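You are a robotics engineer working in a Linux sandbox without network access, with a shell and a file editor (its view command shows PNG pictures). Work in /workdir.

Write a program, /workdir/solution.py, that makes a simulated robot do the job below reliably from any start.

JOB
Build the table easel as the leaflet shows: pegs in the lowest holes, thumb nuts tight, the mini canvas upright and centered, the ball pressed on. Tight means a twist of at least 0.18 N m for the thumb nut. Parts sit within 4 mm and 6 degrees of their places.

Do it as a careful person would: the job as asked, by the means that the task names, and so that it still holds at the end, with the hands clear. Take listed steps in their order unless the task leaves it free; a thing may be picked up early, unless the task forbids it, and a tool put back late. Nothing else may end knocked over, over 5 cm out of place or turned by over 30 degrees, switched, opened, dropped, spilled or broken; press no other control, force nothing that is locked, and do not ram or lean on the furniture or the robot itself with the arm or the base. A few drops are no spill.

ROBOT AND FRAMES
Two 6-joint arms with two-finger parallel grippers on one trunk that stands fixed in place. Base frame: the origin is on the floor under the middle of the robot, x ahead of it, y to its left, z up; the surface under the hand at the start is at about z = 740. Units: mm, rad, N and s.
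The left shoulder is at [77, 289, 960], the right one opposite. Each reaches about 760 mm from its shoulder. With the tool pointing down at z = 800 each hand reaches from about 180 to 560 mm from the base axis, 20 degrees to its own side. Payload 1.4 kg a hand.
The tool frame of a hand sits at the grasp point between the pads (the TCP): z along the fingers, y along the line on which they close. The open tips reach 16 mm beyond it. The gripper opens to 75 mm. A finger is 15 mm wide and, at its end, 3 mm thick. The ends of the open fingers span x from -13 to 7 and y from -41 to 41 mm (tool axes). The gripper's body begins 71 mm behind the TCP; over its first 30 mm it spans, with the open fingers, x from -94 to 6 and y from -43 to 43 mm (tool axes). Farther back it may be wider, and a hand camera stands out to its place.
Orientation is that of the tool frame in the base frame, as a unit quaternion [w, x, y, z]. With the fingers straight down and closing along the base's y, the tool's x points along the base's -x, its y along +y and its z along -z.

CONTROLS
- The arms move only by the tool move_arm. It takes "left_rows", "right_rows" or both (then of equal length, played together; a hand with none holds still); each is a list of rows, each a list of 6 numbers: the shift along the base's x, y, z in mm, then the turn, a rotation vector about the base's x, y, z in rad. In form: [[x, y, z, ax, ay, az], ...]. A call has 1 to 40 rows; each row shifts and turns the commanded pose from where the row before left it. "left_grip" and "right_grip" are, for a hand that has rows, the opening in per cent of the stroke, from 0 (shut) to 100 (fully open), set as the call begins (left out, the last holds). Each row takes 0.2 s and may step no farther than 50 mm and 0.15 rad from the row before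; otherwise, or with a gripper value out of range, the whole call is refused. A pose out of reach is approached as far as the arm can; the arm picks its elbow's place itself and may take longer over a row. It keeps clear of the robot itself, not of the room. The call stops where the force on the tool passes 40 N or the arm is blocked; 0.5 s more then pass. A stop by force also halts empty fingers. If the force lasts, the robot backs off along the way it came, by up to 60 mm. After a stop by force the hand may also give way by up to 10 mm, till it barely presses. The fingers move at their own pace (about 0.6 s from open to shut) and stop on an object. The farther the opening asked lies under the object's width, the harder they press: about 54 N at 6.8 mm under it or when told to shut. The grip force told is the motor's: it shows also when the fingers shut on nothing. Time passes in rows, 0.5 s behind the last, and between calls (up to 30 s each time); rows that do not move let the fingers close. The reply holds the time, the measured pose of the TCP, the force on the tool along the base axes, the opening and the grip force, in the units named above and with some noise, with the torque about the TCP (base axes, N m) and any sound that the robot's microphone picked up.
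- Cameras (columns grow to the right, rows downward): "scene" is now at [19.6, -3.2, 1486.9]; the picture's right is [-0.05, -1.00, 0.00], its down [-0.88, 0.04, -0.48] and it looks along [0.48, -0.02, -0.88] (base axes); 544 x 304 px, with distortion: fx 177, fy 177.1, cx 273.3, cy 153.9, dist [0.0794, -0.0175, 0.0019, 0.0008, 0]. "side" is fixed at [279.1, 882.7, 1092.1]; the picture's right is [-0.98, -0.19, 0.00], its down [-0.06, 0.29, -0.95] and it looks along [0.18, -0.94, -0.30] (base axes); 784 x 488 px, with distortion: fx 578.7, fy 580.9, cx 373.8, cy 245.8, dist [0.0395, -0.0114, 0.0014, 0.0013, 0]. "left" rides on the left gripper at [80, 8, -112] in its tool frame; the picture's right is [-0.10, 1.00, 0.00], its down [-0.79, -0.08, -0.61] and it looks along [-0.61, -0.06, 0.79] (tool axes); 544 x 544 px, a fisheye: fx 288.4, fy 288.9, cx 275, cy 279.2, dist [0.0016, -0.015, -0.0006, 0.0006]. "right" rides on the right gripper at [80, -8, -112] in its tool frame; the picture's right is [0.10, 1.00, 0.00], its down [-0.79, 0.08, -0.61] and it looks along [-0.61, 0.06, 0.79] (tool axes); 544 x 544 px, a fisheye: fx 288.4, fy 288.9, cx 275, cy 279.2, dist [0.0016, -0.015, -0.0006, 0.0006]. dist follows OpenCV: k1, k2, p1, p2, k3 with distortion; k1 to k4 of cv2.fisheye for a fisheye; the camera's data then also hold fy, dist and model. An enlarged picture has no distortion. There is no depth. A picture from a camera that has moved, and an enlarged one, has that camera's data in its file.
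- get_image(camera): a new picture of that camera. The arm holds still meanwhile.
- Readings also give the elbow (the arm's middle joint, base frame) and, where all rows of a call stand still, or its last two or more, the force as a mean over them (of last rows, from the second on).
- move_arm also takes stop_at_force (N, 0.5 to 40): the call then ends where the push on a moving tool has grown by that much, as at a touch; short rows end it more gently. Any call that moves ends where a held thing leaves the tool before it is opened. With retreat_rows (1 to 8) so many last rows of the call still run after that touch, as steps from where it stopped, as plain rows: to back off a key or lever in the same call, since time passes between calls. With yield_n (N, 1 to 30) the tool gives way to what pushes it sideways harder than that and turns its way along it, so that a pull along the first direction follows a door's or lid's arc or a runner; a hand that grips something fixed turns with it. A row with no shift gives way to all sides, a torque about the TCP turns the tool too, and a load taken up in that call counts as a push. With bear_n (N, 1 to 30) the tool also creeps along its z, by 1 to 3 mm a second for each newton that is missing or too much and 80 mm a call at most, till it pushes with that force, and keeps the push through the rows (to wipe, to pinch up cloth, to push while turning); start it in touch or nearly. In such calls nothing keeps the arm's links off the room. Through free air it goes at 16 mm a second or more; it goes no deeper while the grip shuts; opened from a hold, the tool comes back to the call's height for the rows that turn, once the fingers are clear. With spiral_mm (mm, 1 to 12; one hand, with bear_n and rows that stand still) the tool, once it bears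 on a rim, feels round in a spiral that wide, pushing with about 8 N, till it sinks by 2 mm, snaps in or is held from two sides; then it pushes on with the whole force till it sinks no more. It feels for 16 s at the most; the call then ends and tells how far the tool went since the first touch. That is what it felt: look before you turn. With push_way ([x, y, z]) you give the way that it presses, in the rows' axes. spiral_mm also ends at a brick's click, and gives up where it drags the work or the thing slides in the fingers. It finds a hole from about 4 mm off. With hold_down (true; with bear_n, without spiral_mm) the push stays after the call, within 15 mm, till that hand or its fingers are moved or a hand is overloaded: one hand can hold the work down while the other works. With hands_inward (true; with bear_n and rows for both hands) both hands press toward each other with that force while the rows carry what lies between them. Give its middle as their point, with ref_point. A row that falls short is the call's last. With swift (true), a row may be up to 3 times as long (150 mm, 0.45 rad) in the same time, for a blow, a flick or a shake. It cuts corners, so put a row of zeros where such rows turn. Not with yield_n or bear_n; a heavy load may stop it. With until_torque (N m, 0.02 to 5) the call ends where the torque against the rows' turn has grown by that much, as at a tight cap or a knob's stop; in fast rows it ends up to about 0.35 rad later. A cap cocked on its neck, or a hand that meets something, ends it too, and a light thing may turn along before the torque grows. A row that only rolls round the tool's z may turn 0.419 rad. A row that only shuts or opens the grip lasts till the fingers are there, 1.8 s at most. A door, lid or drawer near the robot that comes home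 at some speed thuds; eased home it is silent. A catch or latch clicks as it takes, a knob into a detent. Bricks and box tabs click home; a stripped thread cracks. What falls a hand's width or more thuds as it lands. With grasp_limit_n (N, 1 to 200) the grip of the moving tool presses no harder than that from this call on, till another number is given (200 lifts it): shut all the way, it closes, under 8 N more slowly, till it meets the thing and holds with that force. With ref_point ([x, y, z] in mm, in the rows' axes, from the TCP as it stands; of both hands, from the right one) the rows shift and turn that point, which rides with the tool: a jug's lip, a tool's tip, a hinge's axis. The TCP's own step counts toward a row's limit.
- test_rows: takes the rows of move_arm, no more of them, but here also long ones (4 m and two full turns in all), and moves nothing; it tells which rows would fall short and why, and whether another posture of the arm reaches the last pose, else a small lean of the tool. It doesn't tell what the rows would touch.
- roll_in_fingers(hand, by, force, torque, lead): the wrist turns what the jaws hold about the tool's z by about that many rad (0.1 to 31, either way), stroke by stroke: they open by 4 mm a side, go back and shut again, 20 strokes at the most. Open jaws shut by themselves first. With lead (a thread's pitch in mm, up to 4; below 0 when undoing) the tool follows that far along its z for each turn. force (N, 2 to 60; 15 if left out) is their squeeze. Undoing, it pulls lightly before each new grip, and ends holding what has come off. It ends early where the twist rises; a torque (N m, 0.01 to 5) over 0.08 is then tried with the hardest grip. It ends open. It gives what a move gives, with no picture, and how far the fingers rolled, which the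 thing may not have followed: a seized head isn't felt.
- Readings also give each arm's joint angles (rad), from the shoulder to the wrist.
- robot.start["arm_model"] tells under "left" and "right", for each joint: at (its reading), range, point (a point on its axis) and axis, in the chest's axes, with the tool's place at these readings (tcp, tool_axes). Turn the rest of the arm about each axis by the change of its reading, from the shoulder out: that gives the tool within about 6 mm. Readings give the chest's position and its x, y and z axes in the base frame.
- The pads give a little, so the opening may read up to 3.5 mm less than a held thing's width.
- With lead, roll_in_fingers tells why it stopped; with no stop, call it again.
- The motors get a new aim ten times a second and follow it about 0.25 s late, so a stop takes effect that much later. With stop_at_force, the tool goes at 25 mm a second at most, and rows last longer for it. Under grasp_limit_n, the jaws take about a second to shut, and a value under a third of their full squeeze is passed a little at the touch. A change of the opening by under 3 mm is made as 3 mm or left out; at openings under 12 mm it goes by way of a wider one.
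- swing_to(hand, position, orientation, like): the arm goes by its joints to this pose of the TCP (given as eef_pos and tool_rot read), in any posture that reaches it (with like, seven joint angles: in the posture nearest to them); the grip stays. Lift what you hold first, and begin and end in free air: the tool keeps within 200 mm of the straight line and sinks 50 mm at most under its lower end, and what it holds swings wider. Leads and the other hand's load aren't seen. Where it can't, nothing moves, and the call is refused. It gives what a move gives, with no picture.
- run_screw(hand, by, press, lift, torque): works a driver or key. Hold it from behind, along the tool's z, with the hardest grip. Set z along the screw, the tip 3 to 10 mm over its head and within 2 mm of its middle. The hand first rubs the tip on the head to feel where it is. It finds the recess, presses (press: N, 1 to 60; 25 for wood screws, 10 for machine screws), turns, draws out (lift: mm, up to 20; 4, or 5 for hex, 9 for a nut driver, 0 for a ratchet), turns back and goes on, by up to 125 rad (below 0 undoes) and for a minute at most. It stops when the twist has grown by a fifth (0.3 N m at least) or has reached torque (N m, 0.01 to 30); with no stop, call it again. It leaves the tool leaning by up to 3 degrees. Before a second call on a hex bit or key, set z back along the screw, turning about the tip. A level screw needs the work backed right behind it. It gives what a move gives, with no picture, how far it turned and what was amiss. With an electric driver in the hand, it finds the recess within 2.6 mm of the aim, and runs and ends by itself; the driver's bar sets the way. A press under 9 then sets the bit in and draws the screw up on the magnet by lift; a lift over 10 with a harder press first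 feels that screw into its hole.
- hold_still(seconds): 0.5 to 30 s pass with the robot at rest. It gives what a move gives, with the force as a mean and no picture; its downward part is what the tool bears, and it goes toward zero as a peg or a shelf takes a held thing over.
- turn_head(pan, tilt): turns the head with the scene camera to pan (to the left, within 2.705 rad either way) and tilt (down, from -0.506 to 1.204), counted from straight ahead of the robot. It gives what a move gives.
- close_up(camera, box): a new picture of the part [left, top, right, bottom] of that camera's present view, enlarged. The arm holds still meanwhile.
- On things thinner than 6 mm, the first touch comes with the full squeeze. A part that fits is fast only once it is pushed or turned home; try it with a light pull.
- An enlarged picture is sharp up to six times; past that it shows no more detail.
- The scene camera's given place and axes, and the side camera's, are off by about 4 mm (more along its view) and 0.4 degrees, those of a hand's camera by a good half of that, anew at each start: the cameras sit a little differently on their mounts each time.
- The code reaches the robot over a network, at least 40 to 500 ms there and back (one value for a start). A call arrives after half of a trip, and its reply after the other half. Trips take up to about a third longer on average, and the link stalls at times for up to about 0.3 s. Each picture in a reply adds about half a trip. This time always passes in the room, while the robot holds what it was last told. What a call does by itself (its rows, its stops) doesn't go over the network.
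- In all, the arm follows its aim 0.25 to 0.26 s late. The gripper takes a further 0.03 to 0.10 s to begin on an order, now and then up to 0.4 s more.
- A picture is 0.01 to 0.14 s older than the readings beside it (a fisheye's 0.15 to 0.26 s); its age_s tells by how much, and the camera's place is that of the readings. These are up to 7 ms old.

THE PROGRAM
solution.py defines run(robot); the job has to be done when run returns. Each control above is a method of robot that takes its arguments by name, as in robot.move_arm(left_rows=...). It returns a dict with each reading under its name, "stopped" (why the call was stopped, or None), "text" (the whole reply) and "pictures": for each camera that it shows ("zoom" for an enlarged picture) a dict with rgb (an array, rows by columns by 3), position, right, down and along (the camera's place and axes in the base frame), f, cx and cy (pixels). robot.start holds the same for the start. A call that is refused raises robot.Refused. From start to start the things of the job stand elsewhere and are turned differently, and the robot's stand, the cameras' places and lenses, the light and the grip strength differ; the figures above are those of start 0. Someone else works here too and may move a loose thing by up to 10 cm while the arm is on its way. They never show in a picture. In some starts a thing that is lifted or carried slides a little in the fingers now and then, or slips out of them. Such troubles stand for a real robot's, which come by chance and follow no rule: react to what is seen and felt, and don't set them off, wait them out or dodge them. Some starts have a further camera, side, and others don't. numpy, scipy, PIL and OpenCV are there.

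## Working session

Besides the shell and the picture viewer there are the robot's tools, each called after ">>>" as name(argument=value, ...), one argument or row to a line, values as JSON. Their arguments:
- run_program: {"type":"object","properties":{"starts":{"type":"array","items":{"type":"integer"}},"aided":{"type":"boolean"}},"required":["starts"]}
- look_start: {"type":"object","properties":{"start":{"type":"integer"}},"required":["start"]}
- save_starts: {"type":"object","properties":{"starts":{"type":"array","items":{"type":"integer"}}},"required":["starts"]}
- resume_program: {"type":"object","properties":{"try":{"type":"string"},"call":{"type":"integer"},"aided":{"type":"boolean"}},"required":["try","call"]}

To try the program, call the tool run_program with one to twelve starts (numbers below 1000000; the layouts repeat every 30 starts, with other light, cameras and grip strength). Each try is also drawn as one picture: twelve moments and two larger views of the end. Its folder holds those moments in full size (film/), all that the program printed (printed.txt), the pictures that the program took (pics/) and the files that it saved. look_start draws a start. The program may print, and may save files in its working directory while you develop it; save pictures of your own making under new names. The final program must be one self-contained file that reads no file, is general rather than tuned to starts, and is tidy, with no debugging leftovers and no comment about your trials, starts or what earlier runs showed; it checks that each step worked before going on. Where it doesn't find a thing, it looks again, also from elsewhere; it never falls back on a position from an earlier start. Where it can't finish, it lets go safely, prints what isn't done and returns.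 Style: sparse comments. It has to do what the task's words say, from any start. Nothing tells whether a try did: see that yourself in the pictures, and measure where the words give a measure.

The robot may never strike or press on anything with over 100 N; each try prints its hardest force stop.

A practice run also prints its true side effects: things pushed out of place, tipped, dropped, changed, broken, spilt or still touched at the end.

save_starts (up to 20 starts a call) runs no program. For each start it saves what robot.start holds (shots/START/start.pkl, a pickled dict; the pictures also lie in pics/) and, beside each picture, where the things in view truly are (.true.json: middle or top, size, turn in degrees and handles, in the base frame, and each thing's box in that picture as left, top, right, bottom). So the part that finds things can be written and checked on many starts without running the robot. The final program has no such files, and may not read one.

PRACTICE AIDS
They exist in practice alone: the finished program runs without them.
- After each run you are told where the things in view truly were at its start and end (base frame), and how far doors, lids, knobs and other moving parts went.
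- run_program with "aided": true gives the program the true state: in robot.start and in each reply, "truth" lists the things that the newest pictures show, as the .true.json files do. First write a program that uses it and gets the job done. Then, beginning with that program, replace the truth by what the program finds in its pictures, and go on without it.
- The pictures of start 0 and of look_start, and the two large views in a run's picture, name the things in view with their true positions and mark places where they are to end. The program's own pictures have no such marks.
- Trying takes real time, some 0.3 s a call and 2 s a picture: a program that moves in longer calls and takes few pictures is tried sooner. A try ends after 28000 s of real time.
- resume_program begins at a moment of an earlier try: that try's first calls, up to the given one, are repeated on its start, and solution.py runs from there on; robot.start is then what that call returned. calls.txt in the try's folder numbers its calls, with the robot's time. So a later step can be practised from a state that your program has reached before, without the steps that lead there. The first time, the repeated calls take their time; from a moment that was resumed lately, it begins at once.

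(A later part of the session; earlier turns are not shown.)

View /workdir/tmp/a.png

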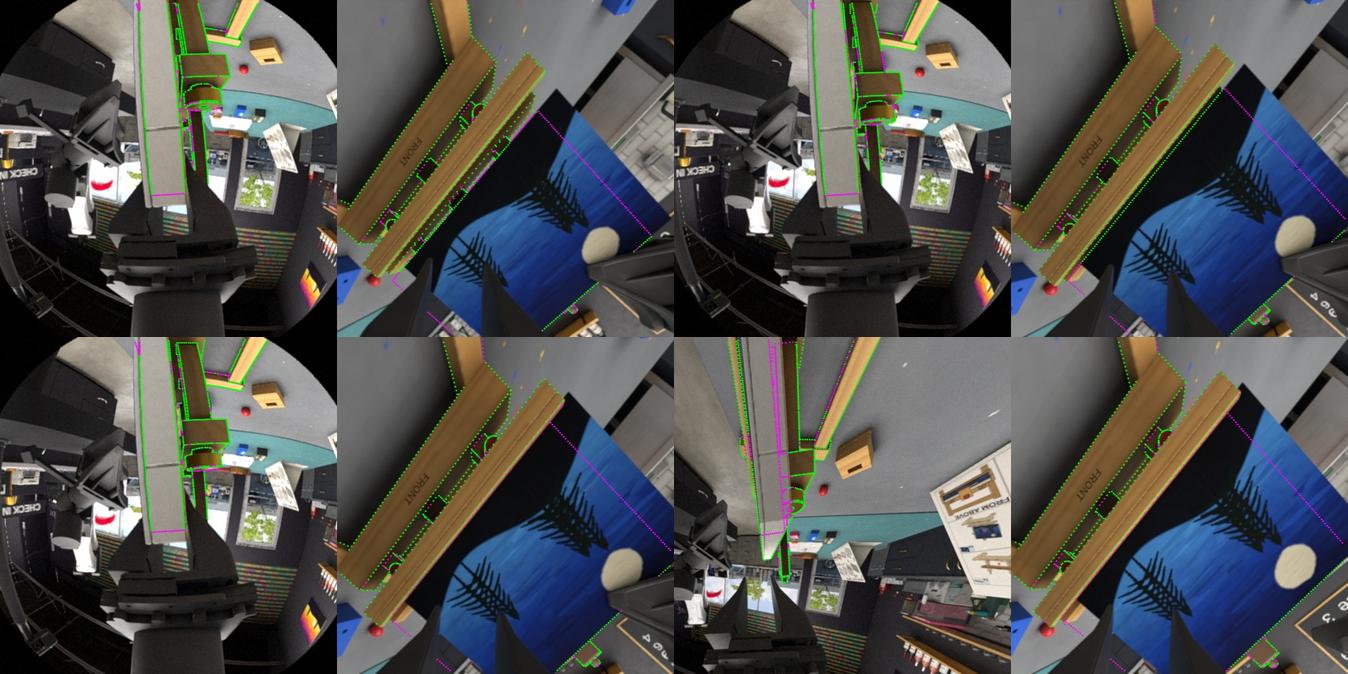

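```bash
cd /workdir && cat src/k_handle.py
```

```text
# ---------------------------------------------------------------- taking and putting down

NEVER = 1e3
HOVER = 50.0


def strain(value, ample, least):
    """A cost that grows as a margin shrinks from ample to least."""
    return np.where(value < least, NEVER, 4 * (np.maximum(0, ample - value) / (ample - least)) ** 2)


def skew_of(coming, shut):
    return np.arccos(np.clip((coming[..., :3, 1] * shut[..., :3, 1]).sum(-1), -1, 1))


def opening(coming, shut, width):
    return np.minimum(75.0, width + 15 + 8 * np.round(5 * skew_of(coming, shut)))


def holds(arm):
    return abs(arm.gap + 1 - arm.held.width) < 3.5


class Plan:
    def __init__(self, cost, arm, coming, shut, width, goal):
        self.cost, self.arm, self.coming, self.shut, self.width, self.goal = cost, arm, coming, shut, width, goal
        self.gap = float(opening(coming, shut, width))


class Handler(Surveyor):
    def reach_cost(self, arm, T):
        """The cost of runs of tool poses (last axis but two) for the arm's joints."""
        q, room = arm.joints(T)
        jump = np.abs(np.diff(q, axis=-2)).max((-1, -2)) > 0.9
        return strain(room.min(-1), 0.25, 0.03) + NEVER * jump

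    def room_cost(self, arm, T, gaps, bodies, least=1):
        """The cost of runs of tool poses for what they pass close to."""
        cost = np.zeros(len(T))
        for gap in np.unique(gaps):
            runs = T[gaps == gap]
            flat = runs.reshape(-1, 4, 4)
            clear = np.minimum(hand_gaps(flat, gap, bodies + [PLATFORM], 5),
                               Space(arm, None, bodies, gap).limbs(arm.joints(flat)[0]) + 4)
            cost[gaps == gap] = strain(clear.reshape(len(runs), -1).min(1), 7, least)
        return cost

    def approach(self, T):
        """Tool poses on the way down to grips T."""
        away = -0.6 * T[..., :3, 2] + 0.4 * EZ
        return np.stack([moved(T, away * s) for s in (0, 20, HOVER)], -3)

    def pick_costs(self, arm, thing, coming, gaps, cost, bodies=None):
        """What grips cost for taking a part; those that can't beat the best found count as impossible."""
        T, found = thing.world(), np.full(len(cost), NEVER)
        runs = self.approach(T @ coming)
        cost = cost + self.reach_cost(arm, runs)
        for failed in self.failed_grips:
            d = gap_between(failed, runs[:, 0])
            cost += 5 * ((norm(d[:, :3], axis=1) < 25) & (norm(d[:, 3:], axis=1) < 0.4))
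        bodies = [t for t in bodies or self.things if t is not thing] + self.fixtures
        order = np.argsort(cost)[:(cost < NEVER).sum()]
        for k in np.split(order, range(120, len(order), 120)):
            if not k.size or found.min() < cost[k[0]] + 1:
                break
            found[k] = cost[k] + self.room_cost(arm, runs[k], gaps[k], bodies)
            wide = gaps[k].min() if thing.kind == "base" else 75
            found[k] += strain(hand_gaps(runs[k, 0], wide, [Node(T, shape=thing.shape)], NEVER), 4, 0)
            for step, beyond in ((1, 20), (2, HOVER)):
                sight_line = np.linspace(arm.lens.T[:3, 3], beyond * EZ, 16)
                found[k] += 7 * (cloud_gaps(sight_line, np.zeros(16), runs[k, step], bodies + [PLATFORM]) < 2)
        return found

    def taking_cost(self, thing, bodies=None):
        coming, shut, width, dislike = grips_for(thing, True)
        return min(self.pick_costs(arm, thing, coming, opening(coming, shut, width), dislike, bodies).min()
                   for arm in self.arms)

    def spots(self, thing, T=None):
        """Free places on the table and how cramped they are, with the part lying as it does now or as at T."""
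        T = thing.world() if T is None else T
        T = moved(T, -apply(T, thing.shape.centre) * (1, 1, 0))
        bodies = [t for t in self.things if t is not thing] + self.fixtures + self.reserved
        spots, clear = np.zeros((0, 4, 4)), np.zeros(0)
        for _ in range(12):
            places = self.rng.uniform((self.edge + 30, -450, 0), (600, 560, 2 * math.pi), (600, 3))
            more = np.array([shift(x, y) @ turn(EZ, a) @ T for x, y, a in places])
            covered = apply(more, CLOUDS[thing.kind][::4])
            border = np.c_[covered[..., :2].min(1) - (self.edge, self.ends[0]), self.ends[1] - covered[..., 1].max(1)]
            more = more[border.min(1) > (70 if thing.kind in ("peg", "ball") else 10)]
            gaps = part_gaps(thing.kind, more, bodies, table=False)
            spots, clear = np.concatenate([spots, more[gaps > 10]]), np.r_[clear, gaps[gaps > 10]]
            if len(spots) > 200:
                break
        if not len(spots):
            raise Trouble(f"there is no room to put the {thing.kind} down")
        return spots, strain(clear, FAR, 10) / 2

    def look_at(self, arm, thing, reach, either_way=False):
        """Finds a lying part exactly; with either_way it may also lie end for end."""
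        T, centre = thing.world(), middle(thing)
        view = arm.snap(centre + (thing.shape.radius + reach + 8) * OCTAHEDRON)
        rivals = [T, shift(*centre) @ turn(EZ, math.pi) @ shift(*-centre) @ T][:1 + either_way]
        likeness = []
        for rival in rivals + [None]:
            if rival is None:
                best = int(np.argmax(likeness))
                if best == len(rivals) - 1:
                    break
            arm.loosen()
            start = rivals[best] if rival is None else rival
            thing.put(start, play=lying_play(start, reach / 3, reach * 15 / thing.shape.radius + 1))
            self.fit([view], [thing], reach, 2)
            fit = self.fit([view], [thing], 4, 2)
            likeness.append(fit.likeness(thing) + 0.02 * (rival is T))
        log("look", thing.kind, round(fit.quality(thing), 2), np.round(likeness, 2), thing.play @ thing.x / MM_DEG, arm.tool.play @ arm.tool.x / MM_DEG)
        if fit.quality(thing) < 0.55:
            show(fit, [view])
            thing.put(T).doubted = True
            raise Trouble(f"the {thing.kind} isn't where it was")
        fit.keep(thing)
        arm.learn(fit)
        if best:
            raise Trouble(f"the {thing.kind} lies the other way round")

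    def find_hold(self, arm):
        """Finds how the part sits in the fingers, and tells whether it could be made out."""
        thing, before = arm.held, arm.held.local()
        if arm.gap < 2:
            raise Trouble(f"the {thing.kind} has slipped from the fingers")
        if holds(arm):
            view = arm.snap(apply(arm.T, (10, 0, 10) + min(thing.shape.radius + 25, 110) * OCTAHEDRON))
            arm.tool.loosen()
            for slip in (2, 7, 16):
                self.hold(arm, before, slip)
                self.fit([view], [thing], 3 * slip, 2)
                fit = self.fit([view], [thing], 3, 2)
                log("hold", thing.kind, round(fit.quality(thing), 2), thing.play @ thing.x / MM_DEG, arm.gap)
                if fit.quality(thing) > 0.72 - 0.012 * slip:
                    fit.keep(thing)
                    return True
            show(fit, [view])
            thing.put(before, arm.tool)
        return False

    def check_hold(self, arm):
        if not self.find_hold(arm):
            raise Trouble(f"the {arm.held.kind} isn't in the fingers as it should be")

    def hold(self, arm, seen, slip=2.0, lengthwise=0.0):
        """Hangs the held part on the tool near where it was seen: it may slide between the pads but hardly tip."""
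        thing, pad = arm.held, shift(z=PAD)
        slid = gap_between(pad, seen @ thing.grip @ pad) * (1, 0, 1, 0, 1, 0)
        shut = thing.grip @ pad @ inv(stepped(pad, slid))
        play = np.kron(np.eye(2), shut[:3, :3]) * (slip, 0.4, slip, 1.2, 1.5 * slip, 1.2) * MM_DEG
        play = np.c_[play, lengthwise * np.eye(6)[0]]
        thing.put(inv(shut), arm.tool).loosen(play, apply(shut, (0, 0, PAD))).start_at(seen)

    def pick(self, thing, plan):
        arm = plan.arm
        self.park(self.other(arm))
        self.failed_grips.append(thing.world() @ plan.coming)
        self.go(arm, arm.joints(self.approach(thing.world() @ plan.coming)[-1])[0], plan.gap)
        self.look_at(arm, thing, 14, thing.kind in ("mast", "upright", "ledge", "clamp", "peg"))
        arm.slide(self.approach(thing.world() @ plan.coming)[1], trust=0.4)
        self.look_at(arm, thing, 5)
        arm.slide(thing.world() @ plan.coming, 6, stop_at_force=14)
        log("at grip", gap_between(thing.world() @ plan.coming, arm.T) / MM_DEG, arm.stopped, arm.force)
        if norm(gap_between(thing.world() @ plan.coming, arm.T)[:3]) > 7:
            raise Trouble(f"the fingers don't get down to the {thing.kind}")
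        thing.taken_from = thing.world()
        if thing.kind == "canvas":
            self.unrack(thing, plan)
        else:
            self.close_on(thing, plan)
            arm.slide(moved(arm.T, 22 * EZ), 8)
        if self.find_hold(arm):
            self.failed_grips.pop()

    def close_on(self, thing, plan):
        arm = plan.arm
        arm.set_gap(0)
        log("shut", arm.gap, plan.width, arm.force)
        if abs(arm.gap + 1 - plan.width) > 3.5:
            arm.set_gap(plan.gap)
            raise Trouble(f"the fingers missed the {thing.kind}")
        arm.held, thing.grip, thing.width = thing.put(inv(plan.shut), arm.tool), plan.shut, plan.width

    def unrack(self, thing, plan):
        """Tips the canvas flat between the pads, and draws it near enough to lift it straight out of its holder."""
        def first_in_reach(poses, rise):
            runs = np.array([[P @ shift(z=z) @ plan.shut for z in (0, rise)] for P in poses])
            return poses[np.minimum(arm.joints(runs)[1].min(1), 0.1).argmax()]

        arm, T, far = plan.arm, thing.world(), np.sign(plan.coming[1, 2].round(2))
        holder, edge = self.of_kind("holder")[0], shift(0, -35 * far, -6)
        tipped = first_in_reach([T @ edge @ turn(EX, far * a * DEG) @ inv(edge) for a in range(30)], 0)
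        drawn = first_in_reach([T @ shift(y=-far * s) for s in range(0, 160, 4)], 42)
        log("UNRACK", far, gap_between(T, tipped) / MM_DEG, gap_between(T, drawn)[:3])
        arm.slide(tipped @ plan.shut, 6)
        self.close_on(thing, plan)
        if self.holder_home is None:
            self.holder_home = holder.world()
        holder.put(drawn @ inv(T) @ holder.world())
        for step in (shift(0, -6 * far, 2), shift(z=2), shift(z=42)):
            arm.slide(drawn @ step @ plan.shut, 6, trust=0)

    def lane(self):
        """The strip of table over which the canvas may have to be drawn."""
        T = self.of_kind("holder")[0].world()
        y = min(apply(inv(T), self.shoulders()), key=norm)[1]
        return Node(T, shape=Shape(GREY).box((-118, 118), (0, np.sign(y) * max(45, abs(y) - 475)), (0, 60)).done())

    def restore_holder(self):
        """Pushes the canvas holder back to where it stood, with the tips of the open fingers."""
        if self.holder_home is None:
            return
        holder, home = self.of_kind("holder")[0], self.holder_home
        for _ in range(3):
            if holder.world()[:3, 0] @ home[:3, 0] < 0:
                holder.put(holder.world() @ turn(EZ, math.pi))
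            d = gap_between(holder.world(), home)
            log("HOLDER", d / MM_DEG)
            if norm(d[:2]) < 22 and abs(d[5]) < 15 * DEG:
                return
            way = np.sign(d[:3] @ home[:3, 1]) * EY
            tips = np.array([frame(-41 * way + 14 * EZ, rot(np.cross(way, EZ) * a * DEG) @ -EZ, k * EX) @ shift(z=-16)
                             for a in (20, 30, 40, 48) for k in (-1, 1)])
            above = shift(*(40 * EZ - 15 * way))
            stops = (holder.world() @ above, *line(holder.world() @ shift(*-12 * way), home, 3))
            runs = np.stack([T @ tips for T in stops], 1)
            bodies = [t for t in self.things if t is not holder] + self.fixtures
            costs = [self.reach_cost(arm, runs) + self.room_cost(arm, runs, np.full(len(runs), 70), bodies)
                     + strain(hand_gaps(runs[:, 1], 70, [holder]), 14, 3) for arm in self.arms]
            a, g = np.unravel_index(np.argmin(costs), np.shape(costs))
            arm = self.arms[a]
            if costs[a][g] >= NEVER:
                break
            self.park(self.other(arm))
            self.go(arm, arm.joints(runs[g, 0])[0], 70)
            self.look_at(arm, holder, 25)
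            arm.slide(holder.world() @ shift(*-12 * way) @ tips[g], 8)
            arm.slide(home @ tips[g], 6, stop_at_force=18)
            holder.put(arm.T @ inv(tips[g]) @ shift(*-way * 2))
            holder.put(shift(*holder.T[:2, 3], TABLE) @ turn(EZ, yaw_of(holder.T)))
            arm.slide(holder.world() @ above @ tips[g], 8)
            self.look_at(arm, holder, 15)
        raise Trouble("the canvas holder isn't back in its place")

    def shoulders(self):
        return np.array([arm.links(arm.q)[0][0] for arm in self.arms])

    def distance(self, points):
        """How far points on the table are from the nearer arm."""
        return norm((points[..., None, :] - self.shoulders())[..., :2], axis=-1).min(-1)

    def drag_plan(self, thing):
        """Hooks shut fingertips over a part's far edge; the plan's goal is a free shift that brings the part near."""
        T, cloud = thing.world(), apply(thing.world(), CLOUDS[thing.kind])
        top = cloud[cloud[:, 2] > cloud[:, 2].max() - 1].mean(0)
        rolls = thing.kind == "peg" and abs(T[2, 2]) < 0.5
        ways = [k * T[:3, 2] for k in (-1, 1)] if rolls else [rot(EZ * a * 15 * DEG) @ EX for a in range(24)]
        shifts = np.array([unit(way * (1, 1, 0)) * length for way in ways for length in (30, 50, 75)])
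        bodies = [t for t in self.things if t is not thing] + self.fixtures
        clear = np.array([part_gaps(thing.kind, line(T, moved(T, d), 5), bodies, False) for d in shifts])
        clear = np.minimum(clear[:, -1], clear.min(1) + np.maximum(0, 8 - clear[:, 0]))
        cost, plans = self.distance(top + shifts) / 10 + strain(clear, 25, 5), []
        for arm, shoulder in zip(self.arms, self.shoulders()):
            for out in (rot(EZ * a * DEG) @ unit((top - shoulder) * (1, 1, 0)) for a in (-25, -12, 0, 12, 25)):
                probes = top - 2.5 * EZ + np.outer(np.arange(130), out)
                edge = np.flatnonzero(thing.shape.distance(apply(inv(T), probes)) < 0).max(initial=0)
                hooks = np.array([frame(top + (edge + 8) * out, math.tan(p * DEG) * out - EZ, k * EZ) @ shift(z=-16)
                                  for p in (35, 43, 50, 55) for k in (-1, 1)])
                aligned = cost + 6 * shifts @ out / norm(shifts, axis=1)
                for d, c in sorted(zip(shifts, aligned), key=lambda s: s[1])[:4]:
                    runs = np.stack([moved(hooks, s) for s in (40 * EZ, -7 * EZ, d / 2 - 7 * EZ, d - 7 * EZ)], 1)
                    total = (c + self.reach_cost(arm, runs) + self.room_cost(arm, runs, np.zeros(len(runs)), bodies)
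                             + 4 * hooks[:, 2, 2] + self.rng.uniform(0, 0.5, len(runs)))
                    hook = inv(T) @ hooks[total.argmin()]
                    plans.append(Plan(total.min(), arm, hook, hook, 0, d))
        return min(plans, key=lambda p: p.cost)

    def drag(self, thing, plan):
        arm, hook = plan.arm, moved(thing.world() @ plan.shut, -middle(thing))
        log("DRAG", thing.kind, arm.hand, middle(thing), hook[:3, 3], hook[:3, 2], plan.goal, plan.cost)
        self.park(self.other(arm))
        self.go(arm, arm.joints(moved(hook, middle(thing) + 40 * EZ))[0], 0)
        self.look_at(arm, thing, 14)
        arm.slide(moved(hook, middle(thing) + 15 * EZ), trust=0.4)
        self.look_at(arm, thing, 5)
        low = moved(hook, middle(thing) - 12 * EZ)
        corners = (arm.T, low, moved(low, plan.goal), moved(low, plan.goal + 50 * EZ))
        arm.trace(np.concatenate([line(a, b, 12)[1:] for a, b in zip(corners, corners[1:])]), trust=0, stop_at_force=25)
        log("dragged", arm.stopped, arm.force)
        thing.put(moved(thing.world(), plan.goal)).doubted = True
        self.mistrust(thing)
        if arm.stopped:
            raise Trouble(f"the {thing.kind} can't be dragged")

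    def withdraw(self, arm):
        """Backs the hand out in a straight line, as far as it takes to have room."""
        space, steps, best = self.space(arm), np.arange(0, 161, 8.0), (-NEVER, None)
        ways = [-arm.T[:3, 2], EZ, EZ - arm.T[:3, 2], *(self.rng.normal(size=(24, 3)) - arm.T[:3, 2])]
        for i, way in enumerate(map(unit, ways)):
            if i > 2 and best[0] > 12:
                break
            run = np.array([moved(arm.T, way * s) for s in steps])
            q, room = arm.joints(run)
            clear = space.gaps(q)
            fine = np.cumprod((room > 0.02) & (clear > min(2, clear[0] - 1))).astype(bool)
            merit = np.where(fine, np.minimum(clear, 22) - steps / 40 + np.minimum(steps, 32) / 8, -NEVER)
            best = max(best, (merit.max(), run[merit.argmax()]), key=lambda b: b[0])
        if best[1] is not None:
            arm.slide(best[1], 8)

    def let_go(self, arm, parent=None):
        """Takes the strain off the arm, and opens in two steps so that nothing is sent rolling."""
        thing, T, width = arm.held, arm.held.world(), arm.gap
        arm.slide(arm.T, rest=0, trust=0)
        for more in (5, 13):
            arm.set_gap(min(75, width + more))
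        arm.held = None
        return thing.put(T if parent is None else inv(parent.world()) @ T, parent)

    def mistrust(self, thing):
        thing.fallen = True
        self.dropped.add(thing.kind)

    def put_down(self, arm, T):
        thing = arm.held
        self.go(arm, arm.joints(moved(T, 25 * EZ) @ inv(thing.local()))[0])
        if self.find_hold(arm):
            arm.slide(moved(T, 6 * EZ) @ inv(thing.local()), rest=0, trust=0.4)
        else:
            self.mistrust(thing)
        arm.slide(moved(T, -1 * EZ) @ inv(thing.local()), 3, stop_at_force=12, trust=0)
        log("put", arm.stopped, arm.force, gap_between(T, thing.world()) / MM_DEG)
        self.let_go(arm).put(T, play=lying_play(T, 3, 3))
        self.withdraw(arm)

    def transfer_plan(self, thing, spots, spot_costs):
        """The best grip that takes a part from where it lies to one of the spots."""
        grips = grips_for(thing, True)
        usable = clears_table(spots[0] @ grips[1]) & (np.abs((spots[0] @ grips[1])[:, 2, 1]) < 0.31)
        if not usable.any():
            return None
        coming, shut, width, dislike = (values[usable] for values in grips)
        bodies, plans = [t for t in self.things if t is not thing] + self.fixtures, []
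        for arm in self.arms:
            runs = self.approach(spots[:, None] @ shut)
            there = self.reach_cost(arm, runs) + spot_costs[:, None]
            at_best = self.pick_costs(arm, thing, coming, opening(coming, shut, width), dislike + there.min(0))
            total = at_best - there.min(0) + there
            s, g = np.unravel_index(np.argsort(total, axis=None)[:150], total.shape)
            s, g = s[total[s, g] < NEVER / 2], g[total[s, g] < NEVER / 2]
            cost = total[s, g] + self.room_cost(arm, runs[s, g], np.minimum(75, width[g] + 13), bodies)
            plans += [Plan(c, arm, coming[j], shut[j], width[j], spots[i]) for c, i, j in zip(cost, s, g) if c < NEVER]
        return min(plans, key=lambda p: p.cost, default=None)

    def seat_costs(self, arm, seat, thing, shut, width, beam, least=1):
        """For each grip, the cost of the best of the seat's poses, and that pose."""
        runs, grip, which = seat.runs(shut, width)
        cost = self.reach_cost(arm, beam @ runs)
        k = cost < NEVER
        bodies = [t for t in self.things if t is not thing] + self.fixtures
        cost[k] += self.room_cost(arm, beam @ runs[k], np.minimum(75, width[grip[k]] + 10), bodies, least)
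        return cost[which].min(1), seat.poses[cost[which].argmin(1)]
```

```bash
cd /workdir && grep -n CLOCK runs/061_start118/log.txt | cut -c1-50 | tail -9; sed -n 688,860p runs/061_start118/log.txt | grep -v "shown" | cut -c1-150
```

```text
605:CLOCK 7 nut 1146 127 [0,-1,0] [0,0,0] [0,-2,0]
645:CLOCK 8 mast 1207 134 [0,0,0] [0,0,0] [0,-2,0]
851:CLOCK 9 canvas 1483 171 [0,0,0] [0,0,0] [0,-2,
929:CLOCK 10 clamp 1559 185 [0,0,0] [0,0,0] [0,-2,
972:CLOCK 11 ball 1611 191 [0,0,0] [0,0,0] [0,-2,0
978:CLOCK 12 back 1619 191 [0,0,0] [0,0,0] [0,-2,0
1016:CLOCK 13 canvas 1657 206 [0,0,0] [0,0,0] [0,-
1026:CLOCK 14 clamp 1663 209 [0,0,0] [0,0,0] [0,-2
1036:CLOCK 15 ball 1668 211 [0,0,0] [0,0,0] [0,-2,
 sight [-1.47  0.34 10.32  0.46 -0.04 -0.12] at 8 [ 2.9 -2.1  0. ]
   watch canvas 0.6 [('canvas', 0.64), ('base', 0.9), ('upright', 0.93), ('upright', 0.89), ('peg', 0.73), ('peg', 0.28), ('ledge', 0.85), ('rail', 0.
 sight [-0.18 -1.02 10.42 -0.16 -0.19 -0.11] at 8 [ 2.6 -2.4  1. ]
   watch canvas 0.61 [('canvas', 0.64), ('base', 0.88), ('upright', 0.93), ('upright', 0.86), ('peg', 0.71), ('peg', 0.32), ('ledge', 0.81), ('rail', 
 sight [ 0.5  -1.95  6.48 -0.11 -0.13  0.19] at 8 [ 3.1 -2.5  3.8]
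STIR
   watch canvas 0.63 [('canvas', 0.65), ('base', 0.88), ('upright', 0.93), ('upright', 0.9), ('peg', 0.77), ('peg', 0.26), ('ledge', 0.82), ('rail', 0
 sight [-0.12 -1.7   6.44  0.06  0.07  0.12] at 8 [ 3.02 -2.46  5.5 ]
MISS
   watch canvas 0.6 [('canvas', 0.63), ('base', 0.9), ('upright', 0.92), ('upright', 0.88), ('peg', 0.73), ('peg', 0.21), ('ledge', 0.84), ('rail', 0.
 sight [-0.67 -0.39 11.8  -0.07  0.23 -0.12] at 8 [ 3.8 -2.7  0.6]
   watch canvas 0.61 [('canvas', 0.6), ('base', 0.91), ('upright', 0.9), ('upright', 0.88), ('peg', 0.72), ('peg', 0.25), ('ledge', 0.85), ('rail', 0.
 sight [ 2.73  2.7  12.42  1.21 -1.1  -0.1 ] at 8 [-0.4 -0.4 -0.4]
   watch canvas 0.61 [('canvas', 0.63), ('base', 0.91), ('upright', 0.92), ('upright', 0.88), ('peg', 0.75), ('peg', 0.18), ('ledge', 0.84), ('rail', 
 sight [ 4.16  1.26  8.94  0.32 -0.63  0.1 ] at 8 [ 3.2 -3.2 -0.1]
   watch canvas 0.59 [('canvas', 0.61), ('base', 0.9), ('upright', 0.9), ('upright', 0.89), ('peg', 0.73), ('peg', 0.29), ('ledge', 0.78), ('rail', 0.
 sight [ 4.17 -0.64  7.95 -0.74 -0.28 -0.13] at 8 [ 1.6 -3.1  4.7]
STIR
   watch canvas 0.58 [('canvas', 0.61), ('base', 0.89), ('upright', 0.92), ('upright', 0.88), ('peg', 0.55), ('peg', 0.29), ('ledge', 0.8), ('rail', 0
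 sight [ 5.81 -1.89  7.99 -0.68 -1.24  0.02] at 8 [-1.37  0.94  2.6 ]
MISS
   watch canvas 0.58 [('canvas', 0.6), ('base', 0.91), ('upright', 0.91), ('upright', 0.88), ('peg', 0.74), ('peg', 0.29), ('ledge', 0.82), ('rail', 0
 sight [-2.86  2.99 10.95  1.07  0.22 -0.1 ] at 8 [ 1.9 -2.4  0.7]
   watch canvas 0.58 [('canvas', 0.6), ('base', 0.91), ('upright', 0.92), ('upright', 0.9), ('peg', 0.74), ('peg', 0.24), ('ledge', 0.8), ('rail', 0.9
 sight [-2.47  1.38 10.    0.02  0.3   0.04] at 8 [ 0.2  0.9 -2.8]
   watch canvas 0.58 [('canvas', 0.59), ('base', 0.9), ('upright', 0.9), ('upright', 0.9), ('peg', 0.73), ('peg', 0.24), ('ledge', 0.79), ('rail', 0.9
 sight [-1.67  0.84 11.42 -0.22  0.13 -0.04] at 8 [-2.1  1.8 -2.7]
   watch canvas 0.58 [('canvas', 0.62), ('base', 0.9), ('upright', 0.92), ('upright', 0.87), ('peg', 0.73), ('peg', 0.23), ('ledge', 0.79), ('rail', 0
 sight [ 0.48 -1.05  7.79 -1.08 -0.63  0.05] at 8 [ 4.  -5.2  6.2]
STIR
   watch canvas 0.58 [('canvas', 0.6), ('base', 0.89), ('upright', 0.93), ('upright', 0.9), ('peg', 0.57), ('peg', 0.33), ('ledge', 0.81), ('rail', 0.
 sight [ 2.66 -1.09  7.79 -0.45 -0.98  0.07] at 8 [ 1.39 -1.38  6.08]
MISS
TROUBLE the canvas doesn't go in 
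SAVED t818 call 818
confirm base 0.58 0.93
confirm base 0.58 0.93
confirm holder 0.95 1.0
confirm block 0.96 0.99
confirm clamp 0.98 0.99
confirm ball 0.9 1.0
line up [0.29]
hold canvas 0.64 [-2.23 -0.04 -0.47 -0.23  1.69 -0.15] 17.4
hold canvas 0.58 [-2.86  0.76 -5.91 -1.62  6.87  1.04] 17.4
hold canvas 0.65 [13.76  0.15 -2.52 -0.2  12.85  2.23] 17.4
line up [1000.]
TROUBLE the canvas is held badly 
SAVED t831 call 831
confirm base 0.58 0.92
confirm base 0.58 0.92
confirm holder 0.95 1.0
confirm block 0.97 0.99
confirm clamp 0.98 0.99
confirm ball 0.9 1.0
line up [1000.]
TROUBLE the canvas is held badly 
SAVED t838 call 838
hold canvas 0.68 [-1.31 -0.41 -0.15  0.42 -1.45  1.86] 17.4
hold canvas 0.92 [ -0.06   0.09  -3.42  -0.25 -11.98  -0.27] 17.4
put None [ 0.26 -0.31  0.39] [ 0.18 -1.12 -0.62 -0.21 -0.16 -0.13]
stand 0.5667473336931259
confirm base 0.58 0.92
confirm base 0.58 0.92
confirm canvas 0.91 0.4
confirm holder 0.89 1.0
confirm block 0.96 0.99
confirm clamp 0.98 0.99
confirm ball 0.9 1.0
DIRECT canvas left 1.07 [[0.99, 0.0, -0.13, -31.96], [0.0, -1.0, 0.0, 0.0], [-0.13, -0.0, -0.99, 140.93]]
look canvas 0.88 [1.32] [ 0.25 -0.21  0.    0.    0.   -0.02] [-0.31  0.04 -2.5   0.05  0.36 -0.02]
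look canvas 0.74 [1.09] [-3.22  0.14  0.    0.    0.   -0.01] [ 0.77  0.04 -2.23  0.04  0.15 -0.02]
at grip [ 0.58 -0.54  0.18 -0.39 -0.24  0.07] None [ 0.08 -0.39  1.03]
UNRACK 0.0 [0. 0. 0. 0. 0. 0.] [0. 0. 0.]
shut 17.4 18 [1.59 1.15 0.64]
hold canvas 0.77 [ 0.02  0.07 -0.41 -0.21 -0.83 -0.34] 17.4
line up [0.02]
hold canvas 0.62 [ 0.02  0.13  1.67 -0.23 -0.7  -0.64] 17.4
hold canvas 0.57 [-3.09  0.49 -0.97 -1.31  7.18  1.06] 17.4
hold canvas 0.57 [ 7.96  0.06  2.08 -0.13 -0.54 -0.64] 17.4
line up [0.]
hold canvas 0.63 [-0.5   0.07  0.   -0.28  0.4  -0.54] 17.4
hold canvas 0.62 [-0.82  0.1  -0.01 -0.2   0.17 -0.6 ] 17.4
hold canvas 0.57 [-34.58   0.25   0.05  -0.72   0.28  -0.54] 17.4
line up [1000.]
TROUBLE the canvas is held badly 
SAVED t869 call 869
confirm base 0.58 0.93
confirm base 0.58 0.93
confirm holder 0.95 1.0
confirm block 0.96 0.99
confirm clamp 0.98 0.99
confirm ball 0.9 1.0
line up [1000.]
TROUBLE the canvas is held badly 
SAVED t877 call 877
confirm base 0.58 0.92
confirm base 0.58 0.92
confirm holder 0.95 1.0
confirm block 0.96 0.99
confirm clamp 0.98 0.99
confirm ball 0.9 1.0
line up [1000.]
TROUBLE the canvas is held badly 
SAVED t884 call 884
hold canvas 0.74 [-0.65  0.14 -0.79 -0.46  0.71 -0.43] 17.4
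put None [-0.76 -0.2   1.57] [-1.95  0.76 -0.5   0.17  0.15  0.07]
stand 0.6061559650878203
confirm base 0.59 0.93
confirm base 0.59 0.93
confirm canvas 0.43 0.41
confirm holder 0.43 0.69
confirm block 0.97 0.99
confirm clamp 0.98 0.99
confirm ball 0.9 1.0
   try canvas 0 0.43 [453.04 417.84] 105 0.62
   try canvas 0 0.43 [452.9 417.8] -75 1.23
   merit canvas 1.4984752240470542
found canvas [452.05 418.74 815.  ]
DIRECT canvas left 1.07 [[0.99, 0.0, -0.13, -31.96], [0.0, -1.0, 0.0, 0.0], [-0.13, -0.0, -0.99, 140.93]]
look canvas 0.91 [1.26] [-3.02 -0.34  0.    0.    0.    0.19] [-0.1   0.06 -2.21  0.03  0.04 -0.02]
look canvas 0.89 [1.23] [-1.6   0.09  0.    0.    0.   -0.01] [ 0.41  0.05 -0.86  0.02 -0.05 -0.01]
at grip [ 0.69  0.04  1.38 -0.11 -0.16  0.11] None [-0.31 -0.54  1.28]
UNRACK 0.0 [0. 0. 0. 0. 0. 0.] [0. 0. 0.]
shut 17.4 18 [ 0.2  -0.05  1.41]
hold canvas 0.92 [ 0.02  0.21 -0.24 -0.61 -0.37 -0.29] 17.4
line up [0.]
hold canvas 0.68 [ 0.03  0.2   0.72 -0.5   0.17 -0.26] 17.4
hold canvas 0.7 [ 0.28  0.19  0.87 -0.52  0.29 -0.26] 17.4
eye 725 23 1.58 232 [-0.02  0.89 -0.46] [ 0.11 -0.25 -0.96]
   watch canvas 0.72 [('canvas', 0.78), ('base', 0.94), ('upright', 0.74), ('upright', 0.0), ('peg', 0.0), ('peg', 0.0), ('ledge', 0.91), ('rail', 0.8
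 sight [ 3.3   4.65 24.78  1.09  1.15 -1.08] at 8 [-3.67  3.2  -3.41]
SAVED 9h916 call 916
   watch canvas 0.75 [('canvas', 0.83), ('base', 0.88), ('upright', 0.72), ('upright', 0.0), ('peg', 0.0), ('peg', 0.0), ('ledge', 0.92), ('rail', 0.8
 sight [ 1.12  2.45 11.47  0.56 -0.99 -0.06] at 8 [ 2.5 -2.2  0.1]
   watch canvas 0.75 [('canvas', 0.83), ('base', 0.87), ('upright', 0.8), ('upright', 0.0), ('peg', 0.0), ('peg', 0.0), ('ledge', 0.89), ('rail', 0.78
 sight [ 0.06 -0.05 10.53  0.08 -0.05  0.14] at 8 [-0.2 -0.5 -2.2]
   watch canvas 0.8 [('canvas', 0.86), ('base', 0.86), ('upright', 0.77), ('upright', 0.0), ('peg', 0.0), ('peg', 0.0), ('ledge', 0.83), ('rail', 0.75
 sight [ 0.03 -0.07  4.19 -0.12  0.34  0.24] at 8 [ 2.3 -2.3  0. ]
   watch canvas 0.78 [('canvas', 0.84), ('base', 0.86), ('upright', 0.76), ('upright', 0.0), ('peg', 0.0), ('peg', 0.0), ('ledge', 0.84), ('rail', 0.8
 sight [ 0.63  0.08 -1.74 -0.15  0.03 -0.12] at 10 [ 2.1 -2.3 -0.7]
   rivals [ 2.76  0.    6.    9.   12.  ] [0.9  0.89 0.9  0.95 0.63]
   watch canvas 0.8 [('canvas', 0.85), ('base', 0.94), ('upright', 0.68), ('upright', 0.0), ('peg', 0.0), ('peg', 0.0), ('ledge', 0.93), ('rail', 0.81
 seated [ 1.72  1.95 -2.48 -1.43  0.17  0.11]
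SAVED 10 call 937
CLOCK 9 canvas 1483 171 [0,0,0] [0,0,0] [0,-2,0] [0,-4,-1] [1,-1,-1] [0,2,1] [0,1,1] [0,0,1] [0,2,0] [-2,3,-1]
DIRECT clamp left 1000.0 [[0.0, 1.0, 0.0, 0.0], [0.61, 0.0, -0.79, -16.65], [-0.79, 0.0, -0.61, 23.87]]
STAGED False ('left', np.float64(9.81), array([405.45, 388.17, 740.  ]))
look clamp 0.91 [1.41 0.96 1.39] [-1.46  1.23  0.    0.    0.    0.38] [ 0.1  -0.09  0.15  0.07  0.26  0.11]
look clamp 0.95 [1.45] [ 1.18  0.06  0.    0.    0.   -0.41] [0.49 0.14 0.58 0.05 0.25 0.11]
at grip [ 1.86 -0.05  2.37  0.48  0.01  0.21] None [-2.97  4.58  1.76]
shut 12.1 50 [-1.48  1.81  3.16]
TROUBLE the fingers missed the clamp 
SAVED t944 call 944
confirm base 0.92 0.99
```

```bash
cd /workdir && sed -n 646,690p runs/061_start118/log.txt | cut -c1-170; grep -n "CLOCK [2-9] \|CLOCK 1[0-9]" runs/061_start118/log.txt | cut -c1-200; sed -n 929,1036p runs/061_start118/log.txt | grep -v "shown\|press" | cut -c1-140 | tail -60
```

```text
DIRECT canvas left 10.47 [[0.99, 0.0, -0.13, -31.96], [0.0, -1.0, 0.0, 0.0], [-0.13, -0.0, -0.99, 140.93]]
look canvas 0.96 [1.16] [1.58 0.08 0.   0.   0.   0.26] [-0.07 -0.04 -0.04 -0.03 -0.01  0.01]
look canvas 0.98 [1.34] [-1.21 -0.    0.    0.    0.    0.04] [ 0.41  0.2   0.1  -0.05  0.05 -0.04]
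at grip [ 0.67  0.16  0.71 -0.14 -0.26  0.02] None [-5.89 -2.91  0.31]
UNRACK 1.0 [ -5.89  -1.83  14.74   7.72 -24.83  -0.  ] [-148.96  -46.34    0.  ]
shut 17.4 18 [4.17 2.23 1.87]
   # 731 move_arm left hand out of reach, approached as far as the arm can: row 5 (row 5: joint 4 at its end (1 is at the shoulder); short by 5.0 mm and 0.017 rad)
hold canvas 0.87 [ 1.51  0.03 -6.3  -0.33  0.58 -0.03] 17.4
line up [0.15]
hold canvas 0.82 [ 0.87  0.23 -0.54 -0.34 -0.61 -0.15] 17.4
eye 748 17 1.85 205 [ 0.79  0.37 -0.49] [ 0.12 -0.23 -0.97]
   watch canvas 0.75 [('canvas', 0.75), ('base', 0.92), ('upright', 0.91), ('upright', 0.81), ('peg', 0.75), ('peg', 0.4), ('ledge', 0.86), ('rail', 0.95), ('nut', 0.72),
     shown 82
 sight [-8.34  1.1  28.37 -1.12  0.33 -0.28] at 8 [-1.75  1.67 -1.4 ]
SAVED 9h739 call 739
   watch canvas 0.58 [('canvas', 0.69), ('base', 0.91), ('upright', 0.93), ('upright', 0.87), ('peg', 0.64), ('peg', 0.42), ('ledge', 0.83), ('rail', 0.95), ('nut', 0.76)
     shown 83
 sight [ 0.62 -3.69 11.54 -1.12 -0.18 -0.26] at 8 [-3.   1.4 -2.8]
   watch canvas 0.61 [('canvas', 0.66), ('base', 0.9), ('upright', 0.92), ('upright', 0.87), ('peg', 0.74), ('peg', 0.47), ('ledge', 0.8), ('rail', 0.89), ('nut', 0.78), 
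     shown 84
 sight [ 0.44 -0.16 12.51  0.22 -0.91 -0.45] at 8 [-3.3  2.2 -1.8]
   watch canvas 0.6 [('canvas', 0.67), ('base', 0.9), ('upright', 0.93), ('upright', 0.88), ('peg', 0.45), ('peg', 0.27), ('ledge', 0.79), ('rail', 0.94), ('nut', 0.77), 
     shown 85
 sight [ 0.68 -1.8   6.31 -0.88  0.56 -0.03] at 8 [ 2.3 -2.8  5. ]
STIR
   watch canvas 0.59 [('canvas', 0.66), ('base', 0.9), ('upright', 0.93), ('upright', 0.88), ('peg', 0.73), ('peg', 0.33), ('ledge', 0.82), ('rail', 0.95), ('nut', 0.79),
     shown 86
 sight [-0.09 -1.55  6.62 -0.2   0.13  0.07] at 8 [ 1.95 -1.91  6.78]
MISS
   watch canvas 0.64 [('canvas', 0.66), ('base', 0.89), ('upright', 0.93), ('upright', 0.89), ('peg', 0.74), ('peg', 0.33), ('ledge', 0.78), ('rail', 0.95), ('nut', 0.76)
     shown 87
 sight [-0.18  0.16 10.51  0.31  0.03  0.19] at 8 [-3.9  2.8 -3.1]
   watch canvas 0.61 [('canvas', 0.65), ('base', 0.89), ('upright', 0.93), ('upright', 0.9), ('peg', 0.74), ('peg', 0.29), ('ledge', 0.67), ('rail', 0.9), ('nut', 0.81), 
     shown 88
 sight [-0.39  0.08  6.7  -0.1   0.11 -0.11] at 8 [ 4.8 -3.9  3.9]
STIR
   watch canvas 0.61 [('canvas', 0.65), ('base', 0.89), ('upright', 0.93), ('upright', 0.89), ('peg', 0.7), ('peg', 0.36), ('ledge', 0.67), ('rail', 0.89), ('nut', 0.76),
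     shown 89
 sight [-1.16 -0.22  6.61 -0.16  0.45 -0.06] at 8 [ 2.76 -2.4   5.55]
MISS
   watch canvas 0.6 [('canvas', 0.63), ('base', 0.9), ('upright', 0.93), ('upright', 0.89), ('peg', 0.72), ('peg', 0.29), ('ledge', 0.81), ('rail', 0.9), ('nut', 0.75), (
     shown 90
 sight [-1.47  0.34 10.32  0.46 -0.04 -0.12] at 8 [ 2.9 -2.1  0. ]
   watch canvas 0.6 [('canvas', 0.64), ('base', 0.9), ('upright', 0.93), ('upright', 0.89), ('peg', 0.73), ('peg', 0.28), ('ledge', 0.85), ('rail', 0.89), ('nut', 0.78), 
     shown 91
283:CLOCK 2 peg 467 63 [0,1,0] [-1,2,0] [0,-1,0]
364:CLOCK 3 peg 630 95 [0,1,0] [-1,2,0] [0,-1,0] [0,-1,0]
392:CLOCK 4 ledge 682 99 [-1,-1,0] [-1,1,0] [-1,-2,-1] [0,-2,0] [0,-1,-1]
459:CLOCK 5 rail 821 115 [-1,-1,0] [-1,1,0] [-1,-1,0] [-1,-2,0] [0,0,-1] [0,1,1]
527:CLOCK 6 nut 994 120 [-1,0,0] [-1,2,0] [0,-1,0] [-1,-1,0] [-1,0,-1] [0,2,1] [-1,1,1]
605:CLOCK 7 nut 1146 127 [0,-1,0] [0,0,0] [0,-2,0] [0,-3,-1] [0,-1,-1] [0,1,1] [0,0,1] [0,-1,1]
645:CLOCK 8 mast 1207 134 [0,0,0] [0,0,0] [0,-2,0] [0,-3,-1] [0,0,-1] [0,1,1] [0,0,1] [0,0,1] [0,2,0]
851:CLOCK 9 canvas 1483 171 [0,0,0] [0,0,0] [0,-2,0] [0,-4,-1] [1,-1,-1] [0,2,1] [0,1,1] [0,0,1] [0,2,0] [-2,3,-1]
929:CLOCK 10 clamp 1559 185 [0,0,0] [0,0,0] [0,-2,0] [0,-4,-1] [1,-1,-1] [0,1,1] [0,0,1] [0,0,1] [0,2,0] [-2,3,-1] [0,3,-1]
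972:CLOCK 11 ball 1611 191 [0,0,0] [0,0,0] [0,-2,0] [0,-4,-1] [1,0,-1] [0,2,1] [0,1,1] [0,0,1] [0,2,0] [-2,3,-1] [0,3,-1] [-1,3,-1]
978:CLOCK 12 back 1619 191 [0,0,0] [0,0,0] [0,-2,0] [0,-4,-1] [1,-1,-1] [0,1,1] [0,0,1] [0,0,1] [0,2,0] [-2,3,-1] [0,3,-1] [0,3,-2]
1016:CLOCK 13 canvas 1657 206 [0,0,0] [0,0,0] [0,-2,0] [0,-4,-1] [0,0,-1] [0,2,1] [0,1,1] [0,0,0] [0,2,0] [-4,3,-1] [-1,3,-1] [-1,4,-2]
1026:CLOCK 14 clamp 1663 209 [0,0,0] [0,0,0] [0,-2,0] [0,-4,-1] [0,0,-1] [0,2,1] [0,1,1] [0,0,0] [0,2,0] [-4,3,-1] [-1,3,-1] [-1,4,-2]
1036:CLOCK 15 ball 1668 211 [0,0,0] [0,0,0] [0,-2,0] [0,-4,-1] [0,0,-1] [0,2,1] [0,1,1] [0,0,0] [0,2,0] [-4,3,-1] [-1,3,-1] [-1,4,-2]
   watch ball 0.87 [('ball', 0.85), ('base', 0.0), ('upright', 0.56), ('upright', 0.0), ('peg', 0.0), ('peg', 0.0), ('ledge', 0.9), ('rail',
 seated [-0.76 -0.78  1.13 -0.02 -0.37  0.06]
   # 1052 move_arm heard: snap
   watch ball 0.79 [('ball', 0.76), ('base', 0.0), ('upright', 0.59), ('upright', 0.0), ('peg', 0.0), ('peg', 0.0), ('ledge', 0.9), ('rail',
 seated [ 0.34  1.01  2.02 -0.13  0.02  0.04]
  LEAN [-0.29  2.91 -0.01]
  drawn [ 0.75 -6.94  0.64] 24.4 [-4.63  1.55 -3.  ]
  drawn [0.5  1.72 0.44] 24.4 [ 3.28 -2.36  2.79]
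SAVED 12 call 1061
CLOCK 11 ball 1611 191 [0,0,0] [0,0,0] [0,-2,0] [0,-4,-1] [1,0,-1] [0,2,1] [0,1,1] [0,0,1] [0,2,0] [-2,3,-1] [0,3,-1] [-1,3,-1]
HOLDER [152.14  49.19  -0.     0.     0.    -0.35]
look holder 0.95 [1.42] [-0.41  0.74  0.    0.    0.   -0.09] [ 0.06 -0.01  0.04 -0.08  0.01  0.07]
look holder 0.95 [1.43] [ 2.54  2.38  0.    0.    0.   -0.15] [ 1.3   0.07  1.23 -0.09  0.03  0.06]
HOLDER [3.8  2.52 0.   0.   0.   0.38]
SAVED 13 call 1068
CLOCK 12 back 1619 191 [0,0,0] [0,0,0] [0,-2,0] [0,-4,-1] [1,-1,-1] [0,1,1] [0,0,1] [0,0,1] [0,2,0] [-2,3,-1] [0,3,-1] [0,3,-2]
eye 779 43 1.91 247 [ 0.88 -0.36 -0.32] [-0.17  0.    0.98]
   rivals [ 1.36  6.    9.   12.  ] [0.8  0.31 0.35 0.32]
   watch canvas 0.78 [('canvas', 0.77), ('base', 0.93), ('upright', 0.8), ('upright', 0.81), ('peg', 0.43), ('peg', 0.28), ('ledge', 0.9), (
   rivals [ 1.66  6.    9.   12.  ] [0.83 0.31 0.3  0.3 ]
   watch canvas 0.8 [('canvas', 0.78), ('base', 0.93), ('upright', 0.73), ('upright', 0.83), ('peg', 0.49), ('peg', 0.33), ('ledge', 0.89), 
 inspected canvas [-2.58 -0.94  1.62 -4.26  0.29 -0.09]
eye 742 52 1.76 303 [ 0.95  0.01 -0.31] [-0.17  0.    0.98]
   rivals [ 0.49  3.    6.    9.   12.  ] [1.13 1.06 0.43 0.44 0.42]
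   watch canvas 0.79 [('canvas', 0.79), ('base', 0.8), ('upright', 0.74), ('upright', 0.79), ('peg', 0.76), ('peg', 0.2), ('ledge', 0.91), (
   rivals [ 0.27  3.    6.    9.   12.  ] [1.09 1.04 0.44 0.43 0.43]
   watch canvas 0.78 [('canvas', 0.77), ('base', 0.81), ('upright', 0.73), ('upright', 0.8), ('peg', 0.74), ('peg', 0.3), ('ledge', 0.9), ('
 inspected canvas [-2.39 -0.09  0.27 -0.64  0.26  0.07]
RESEAT canvas left 2.4284166099617295 False
   watch canvas 0.22 [('canvas', 0.2), ('base', 0.8), ('upright', 0.0), ('upright', 0.0), ('peg', 0.0), ('peg', 0.0), ('ledge', 0.75), ('rai
   watch canvas 0.95 [('canvas', 0.94), ('base', 0.84), ('upright', 0.0), ('upright', 0.0), ('peg', 0.0), ('peg', 0.0), ('ledge', 0.95), ('r
 seated [-0.25  1.02 -4.36 -1.14  0.11  0.18]
   watch canvas 0.64 [('canvas', 0.61), ('base', 0.61), ('upright', 0.0), ('upright', 0.0), ('peg', 0.0), ('peg', 0.0), ('ledge', 0.93), ('r
 seated [ 0.35  0.23 -3.73 -1.07 -0.2   0.19]
shut 17.4 18 [ 1.36 -0.86  1.48]
   watch canvas 0.69 [('canvas', 0.65), ('base', 0.53), ('upright', 0.0), ('upright', 0.0), ('peg', 0.0), ('peg', 0.0), ('ledge', 0.74), ('r
 sight [ 1.77 -0.32 -2.73 -1.38 -0.3   0.06] at 10 [ 1.36 -0.86  1.48]
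   watch canvas 0.68 [('canvas', 0.65), ('base', 0.82), ('upright', 0.0), ('upright', 0.0), ('peg', 0.0), ('peg', 0.0), ('ledge', 0.9), ('ra
 sight [-0.18 -0.19 -2.86 -0.14 -0.21 -0.01] at 10 [-2.8  2.7 -3.4]
   rivals [-4.9  0.   3.   6.   9.  12. ] [0.98 0.9  0.88 0.86 0.57 0.55]
   watch canvas 0.86 [('canvas', 0.85), ('base', 0.9), ('upright', 0.0), ('upright', 0.0), ('peg', 0.0), ('peg', 0.0), ('ledge', 0.91), ('ra
 seated [-1.15  0.18 -5.11 -0.98  0.06  0.06]
SAVED 14 call 1090
CLOCK 13 canvas 1657 206 [0,0,0] [0,0,0] [0,-2,0] [0,-4,-1] [0,0,-1] [0,2,1] [0,1,1] [0,0,0] [0,2,0] [-4,3,-1] [-1,3,-1] [-1,4,-2]
eye 671 60 2.2 191 [ 0.16 -0.96 -0.24] [-0.17  0.    0.99]
   rivals [-1.38  3.    6.    9.   12.  ] [1.31 0.56 0.56 0.5  0.36]
   watch clamp 0.85 [('clamp', 0.84), ('base', 0.0), ('upright', 0.0), ('upright', 0.0), ('peg', 0.0), ('peg', 0.0), ('ledge', 0.87), ('rail
   rivals [-1.44  3.    6.    9.   12.  ] [1.38 0.61 0.56 0.51 0.45]
   watch clamp 0.9 [('clamp', 0.88), ('base', 0.0), ('upright', 0.0), ('upright', 0.0), ('peg', 0.0), ('peg', 0.0), ('ledge', 0.89), ('rail'
 inspected clamp [-1.32 -0.64 -1.47 -3.33 -0.15  0.2 ]
SAVED 15 call 1093
CLOCK 14 clamp 1663 209 [0,0,0] [0,0,0] [0,-2,0] [0,-4,-1] [0,0,-1] [0,2,1] [0,1,1] [0,0,0] [0,2,0] [-4,3,-1] [-1,3,-1] [-1,4,-2]
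eye 539 60 2.85 190 [-0.17 -0.96 -0.22] [-0.19  0.01  0.98]
   rivals [-0.21  3.    6.    9.   12.  ] [1.21 1.07 0.28 0.32 0.27]
   watch ball 0.81 [('ball', 0.78), ('base', 0.0), ('upright', 0.0), ('upright', 0.0), ('peg', 0.0), ('peg', 0.0), ('ledge', 0.0), ('rail', 
   rivals [ 0.18  3.    6.    9.   12.  ] [1.28 1.21 0.3  0.32 0.26]
   watch ball 0.84 [('ball', 0.81), ('base', 0.0), ('upright', 0.0), ('upright', 0.0), ('peg', 0.0), ('peg', 0.0), ('ledge', 0.0), ('rail', 
 inspected ball [-0.71  0.09 -0.    0.   -0.13  0.06]
SAVED 16 call 1096
CLOCK 15 ball 1668 211 [0,0,0] [0,0,0] [0,-2,0] [0,-4,-1] [0,0,-1] [0,2,1] [0,1,1] [0,0,0] [0,2,0] [-4,3,-1] [-1,3,-1] [-1,4,-2]
```

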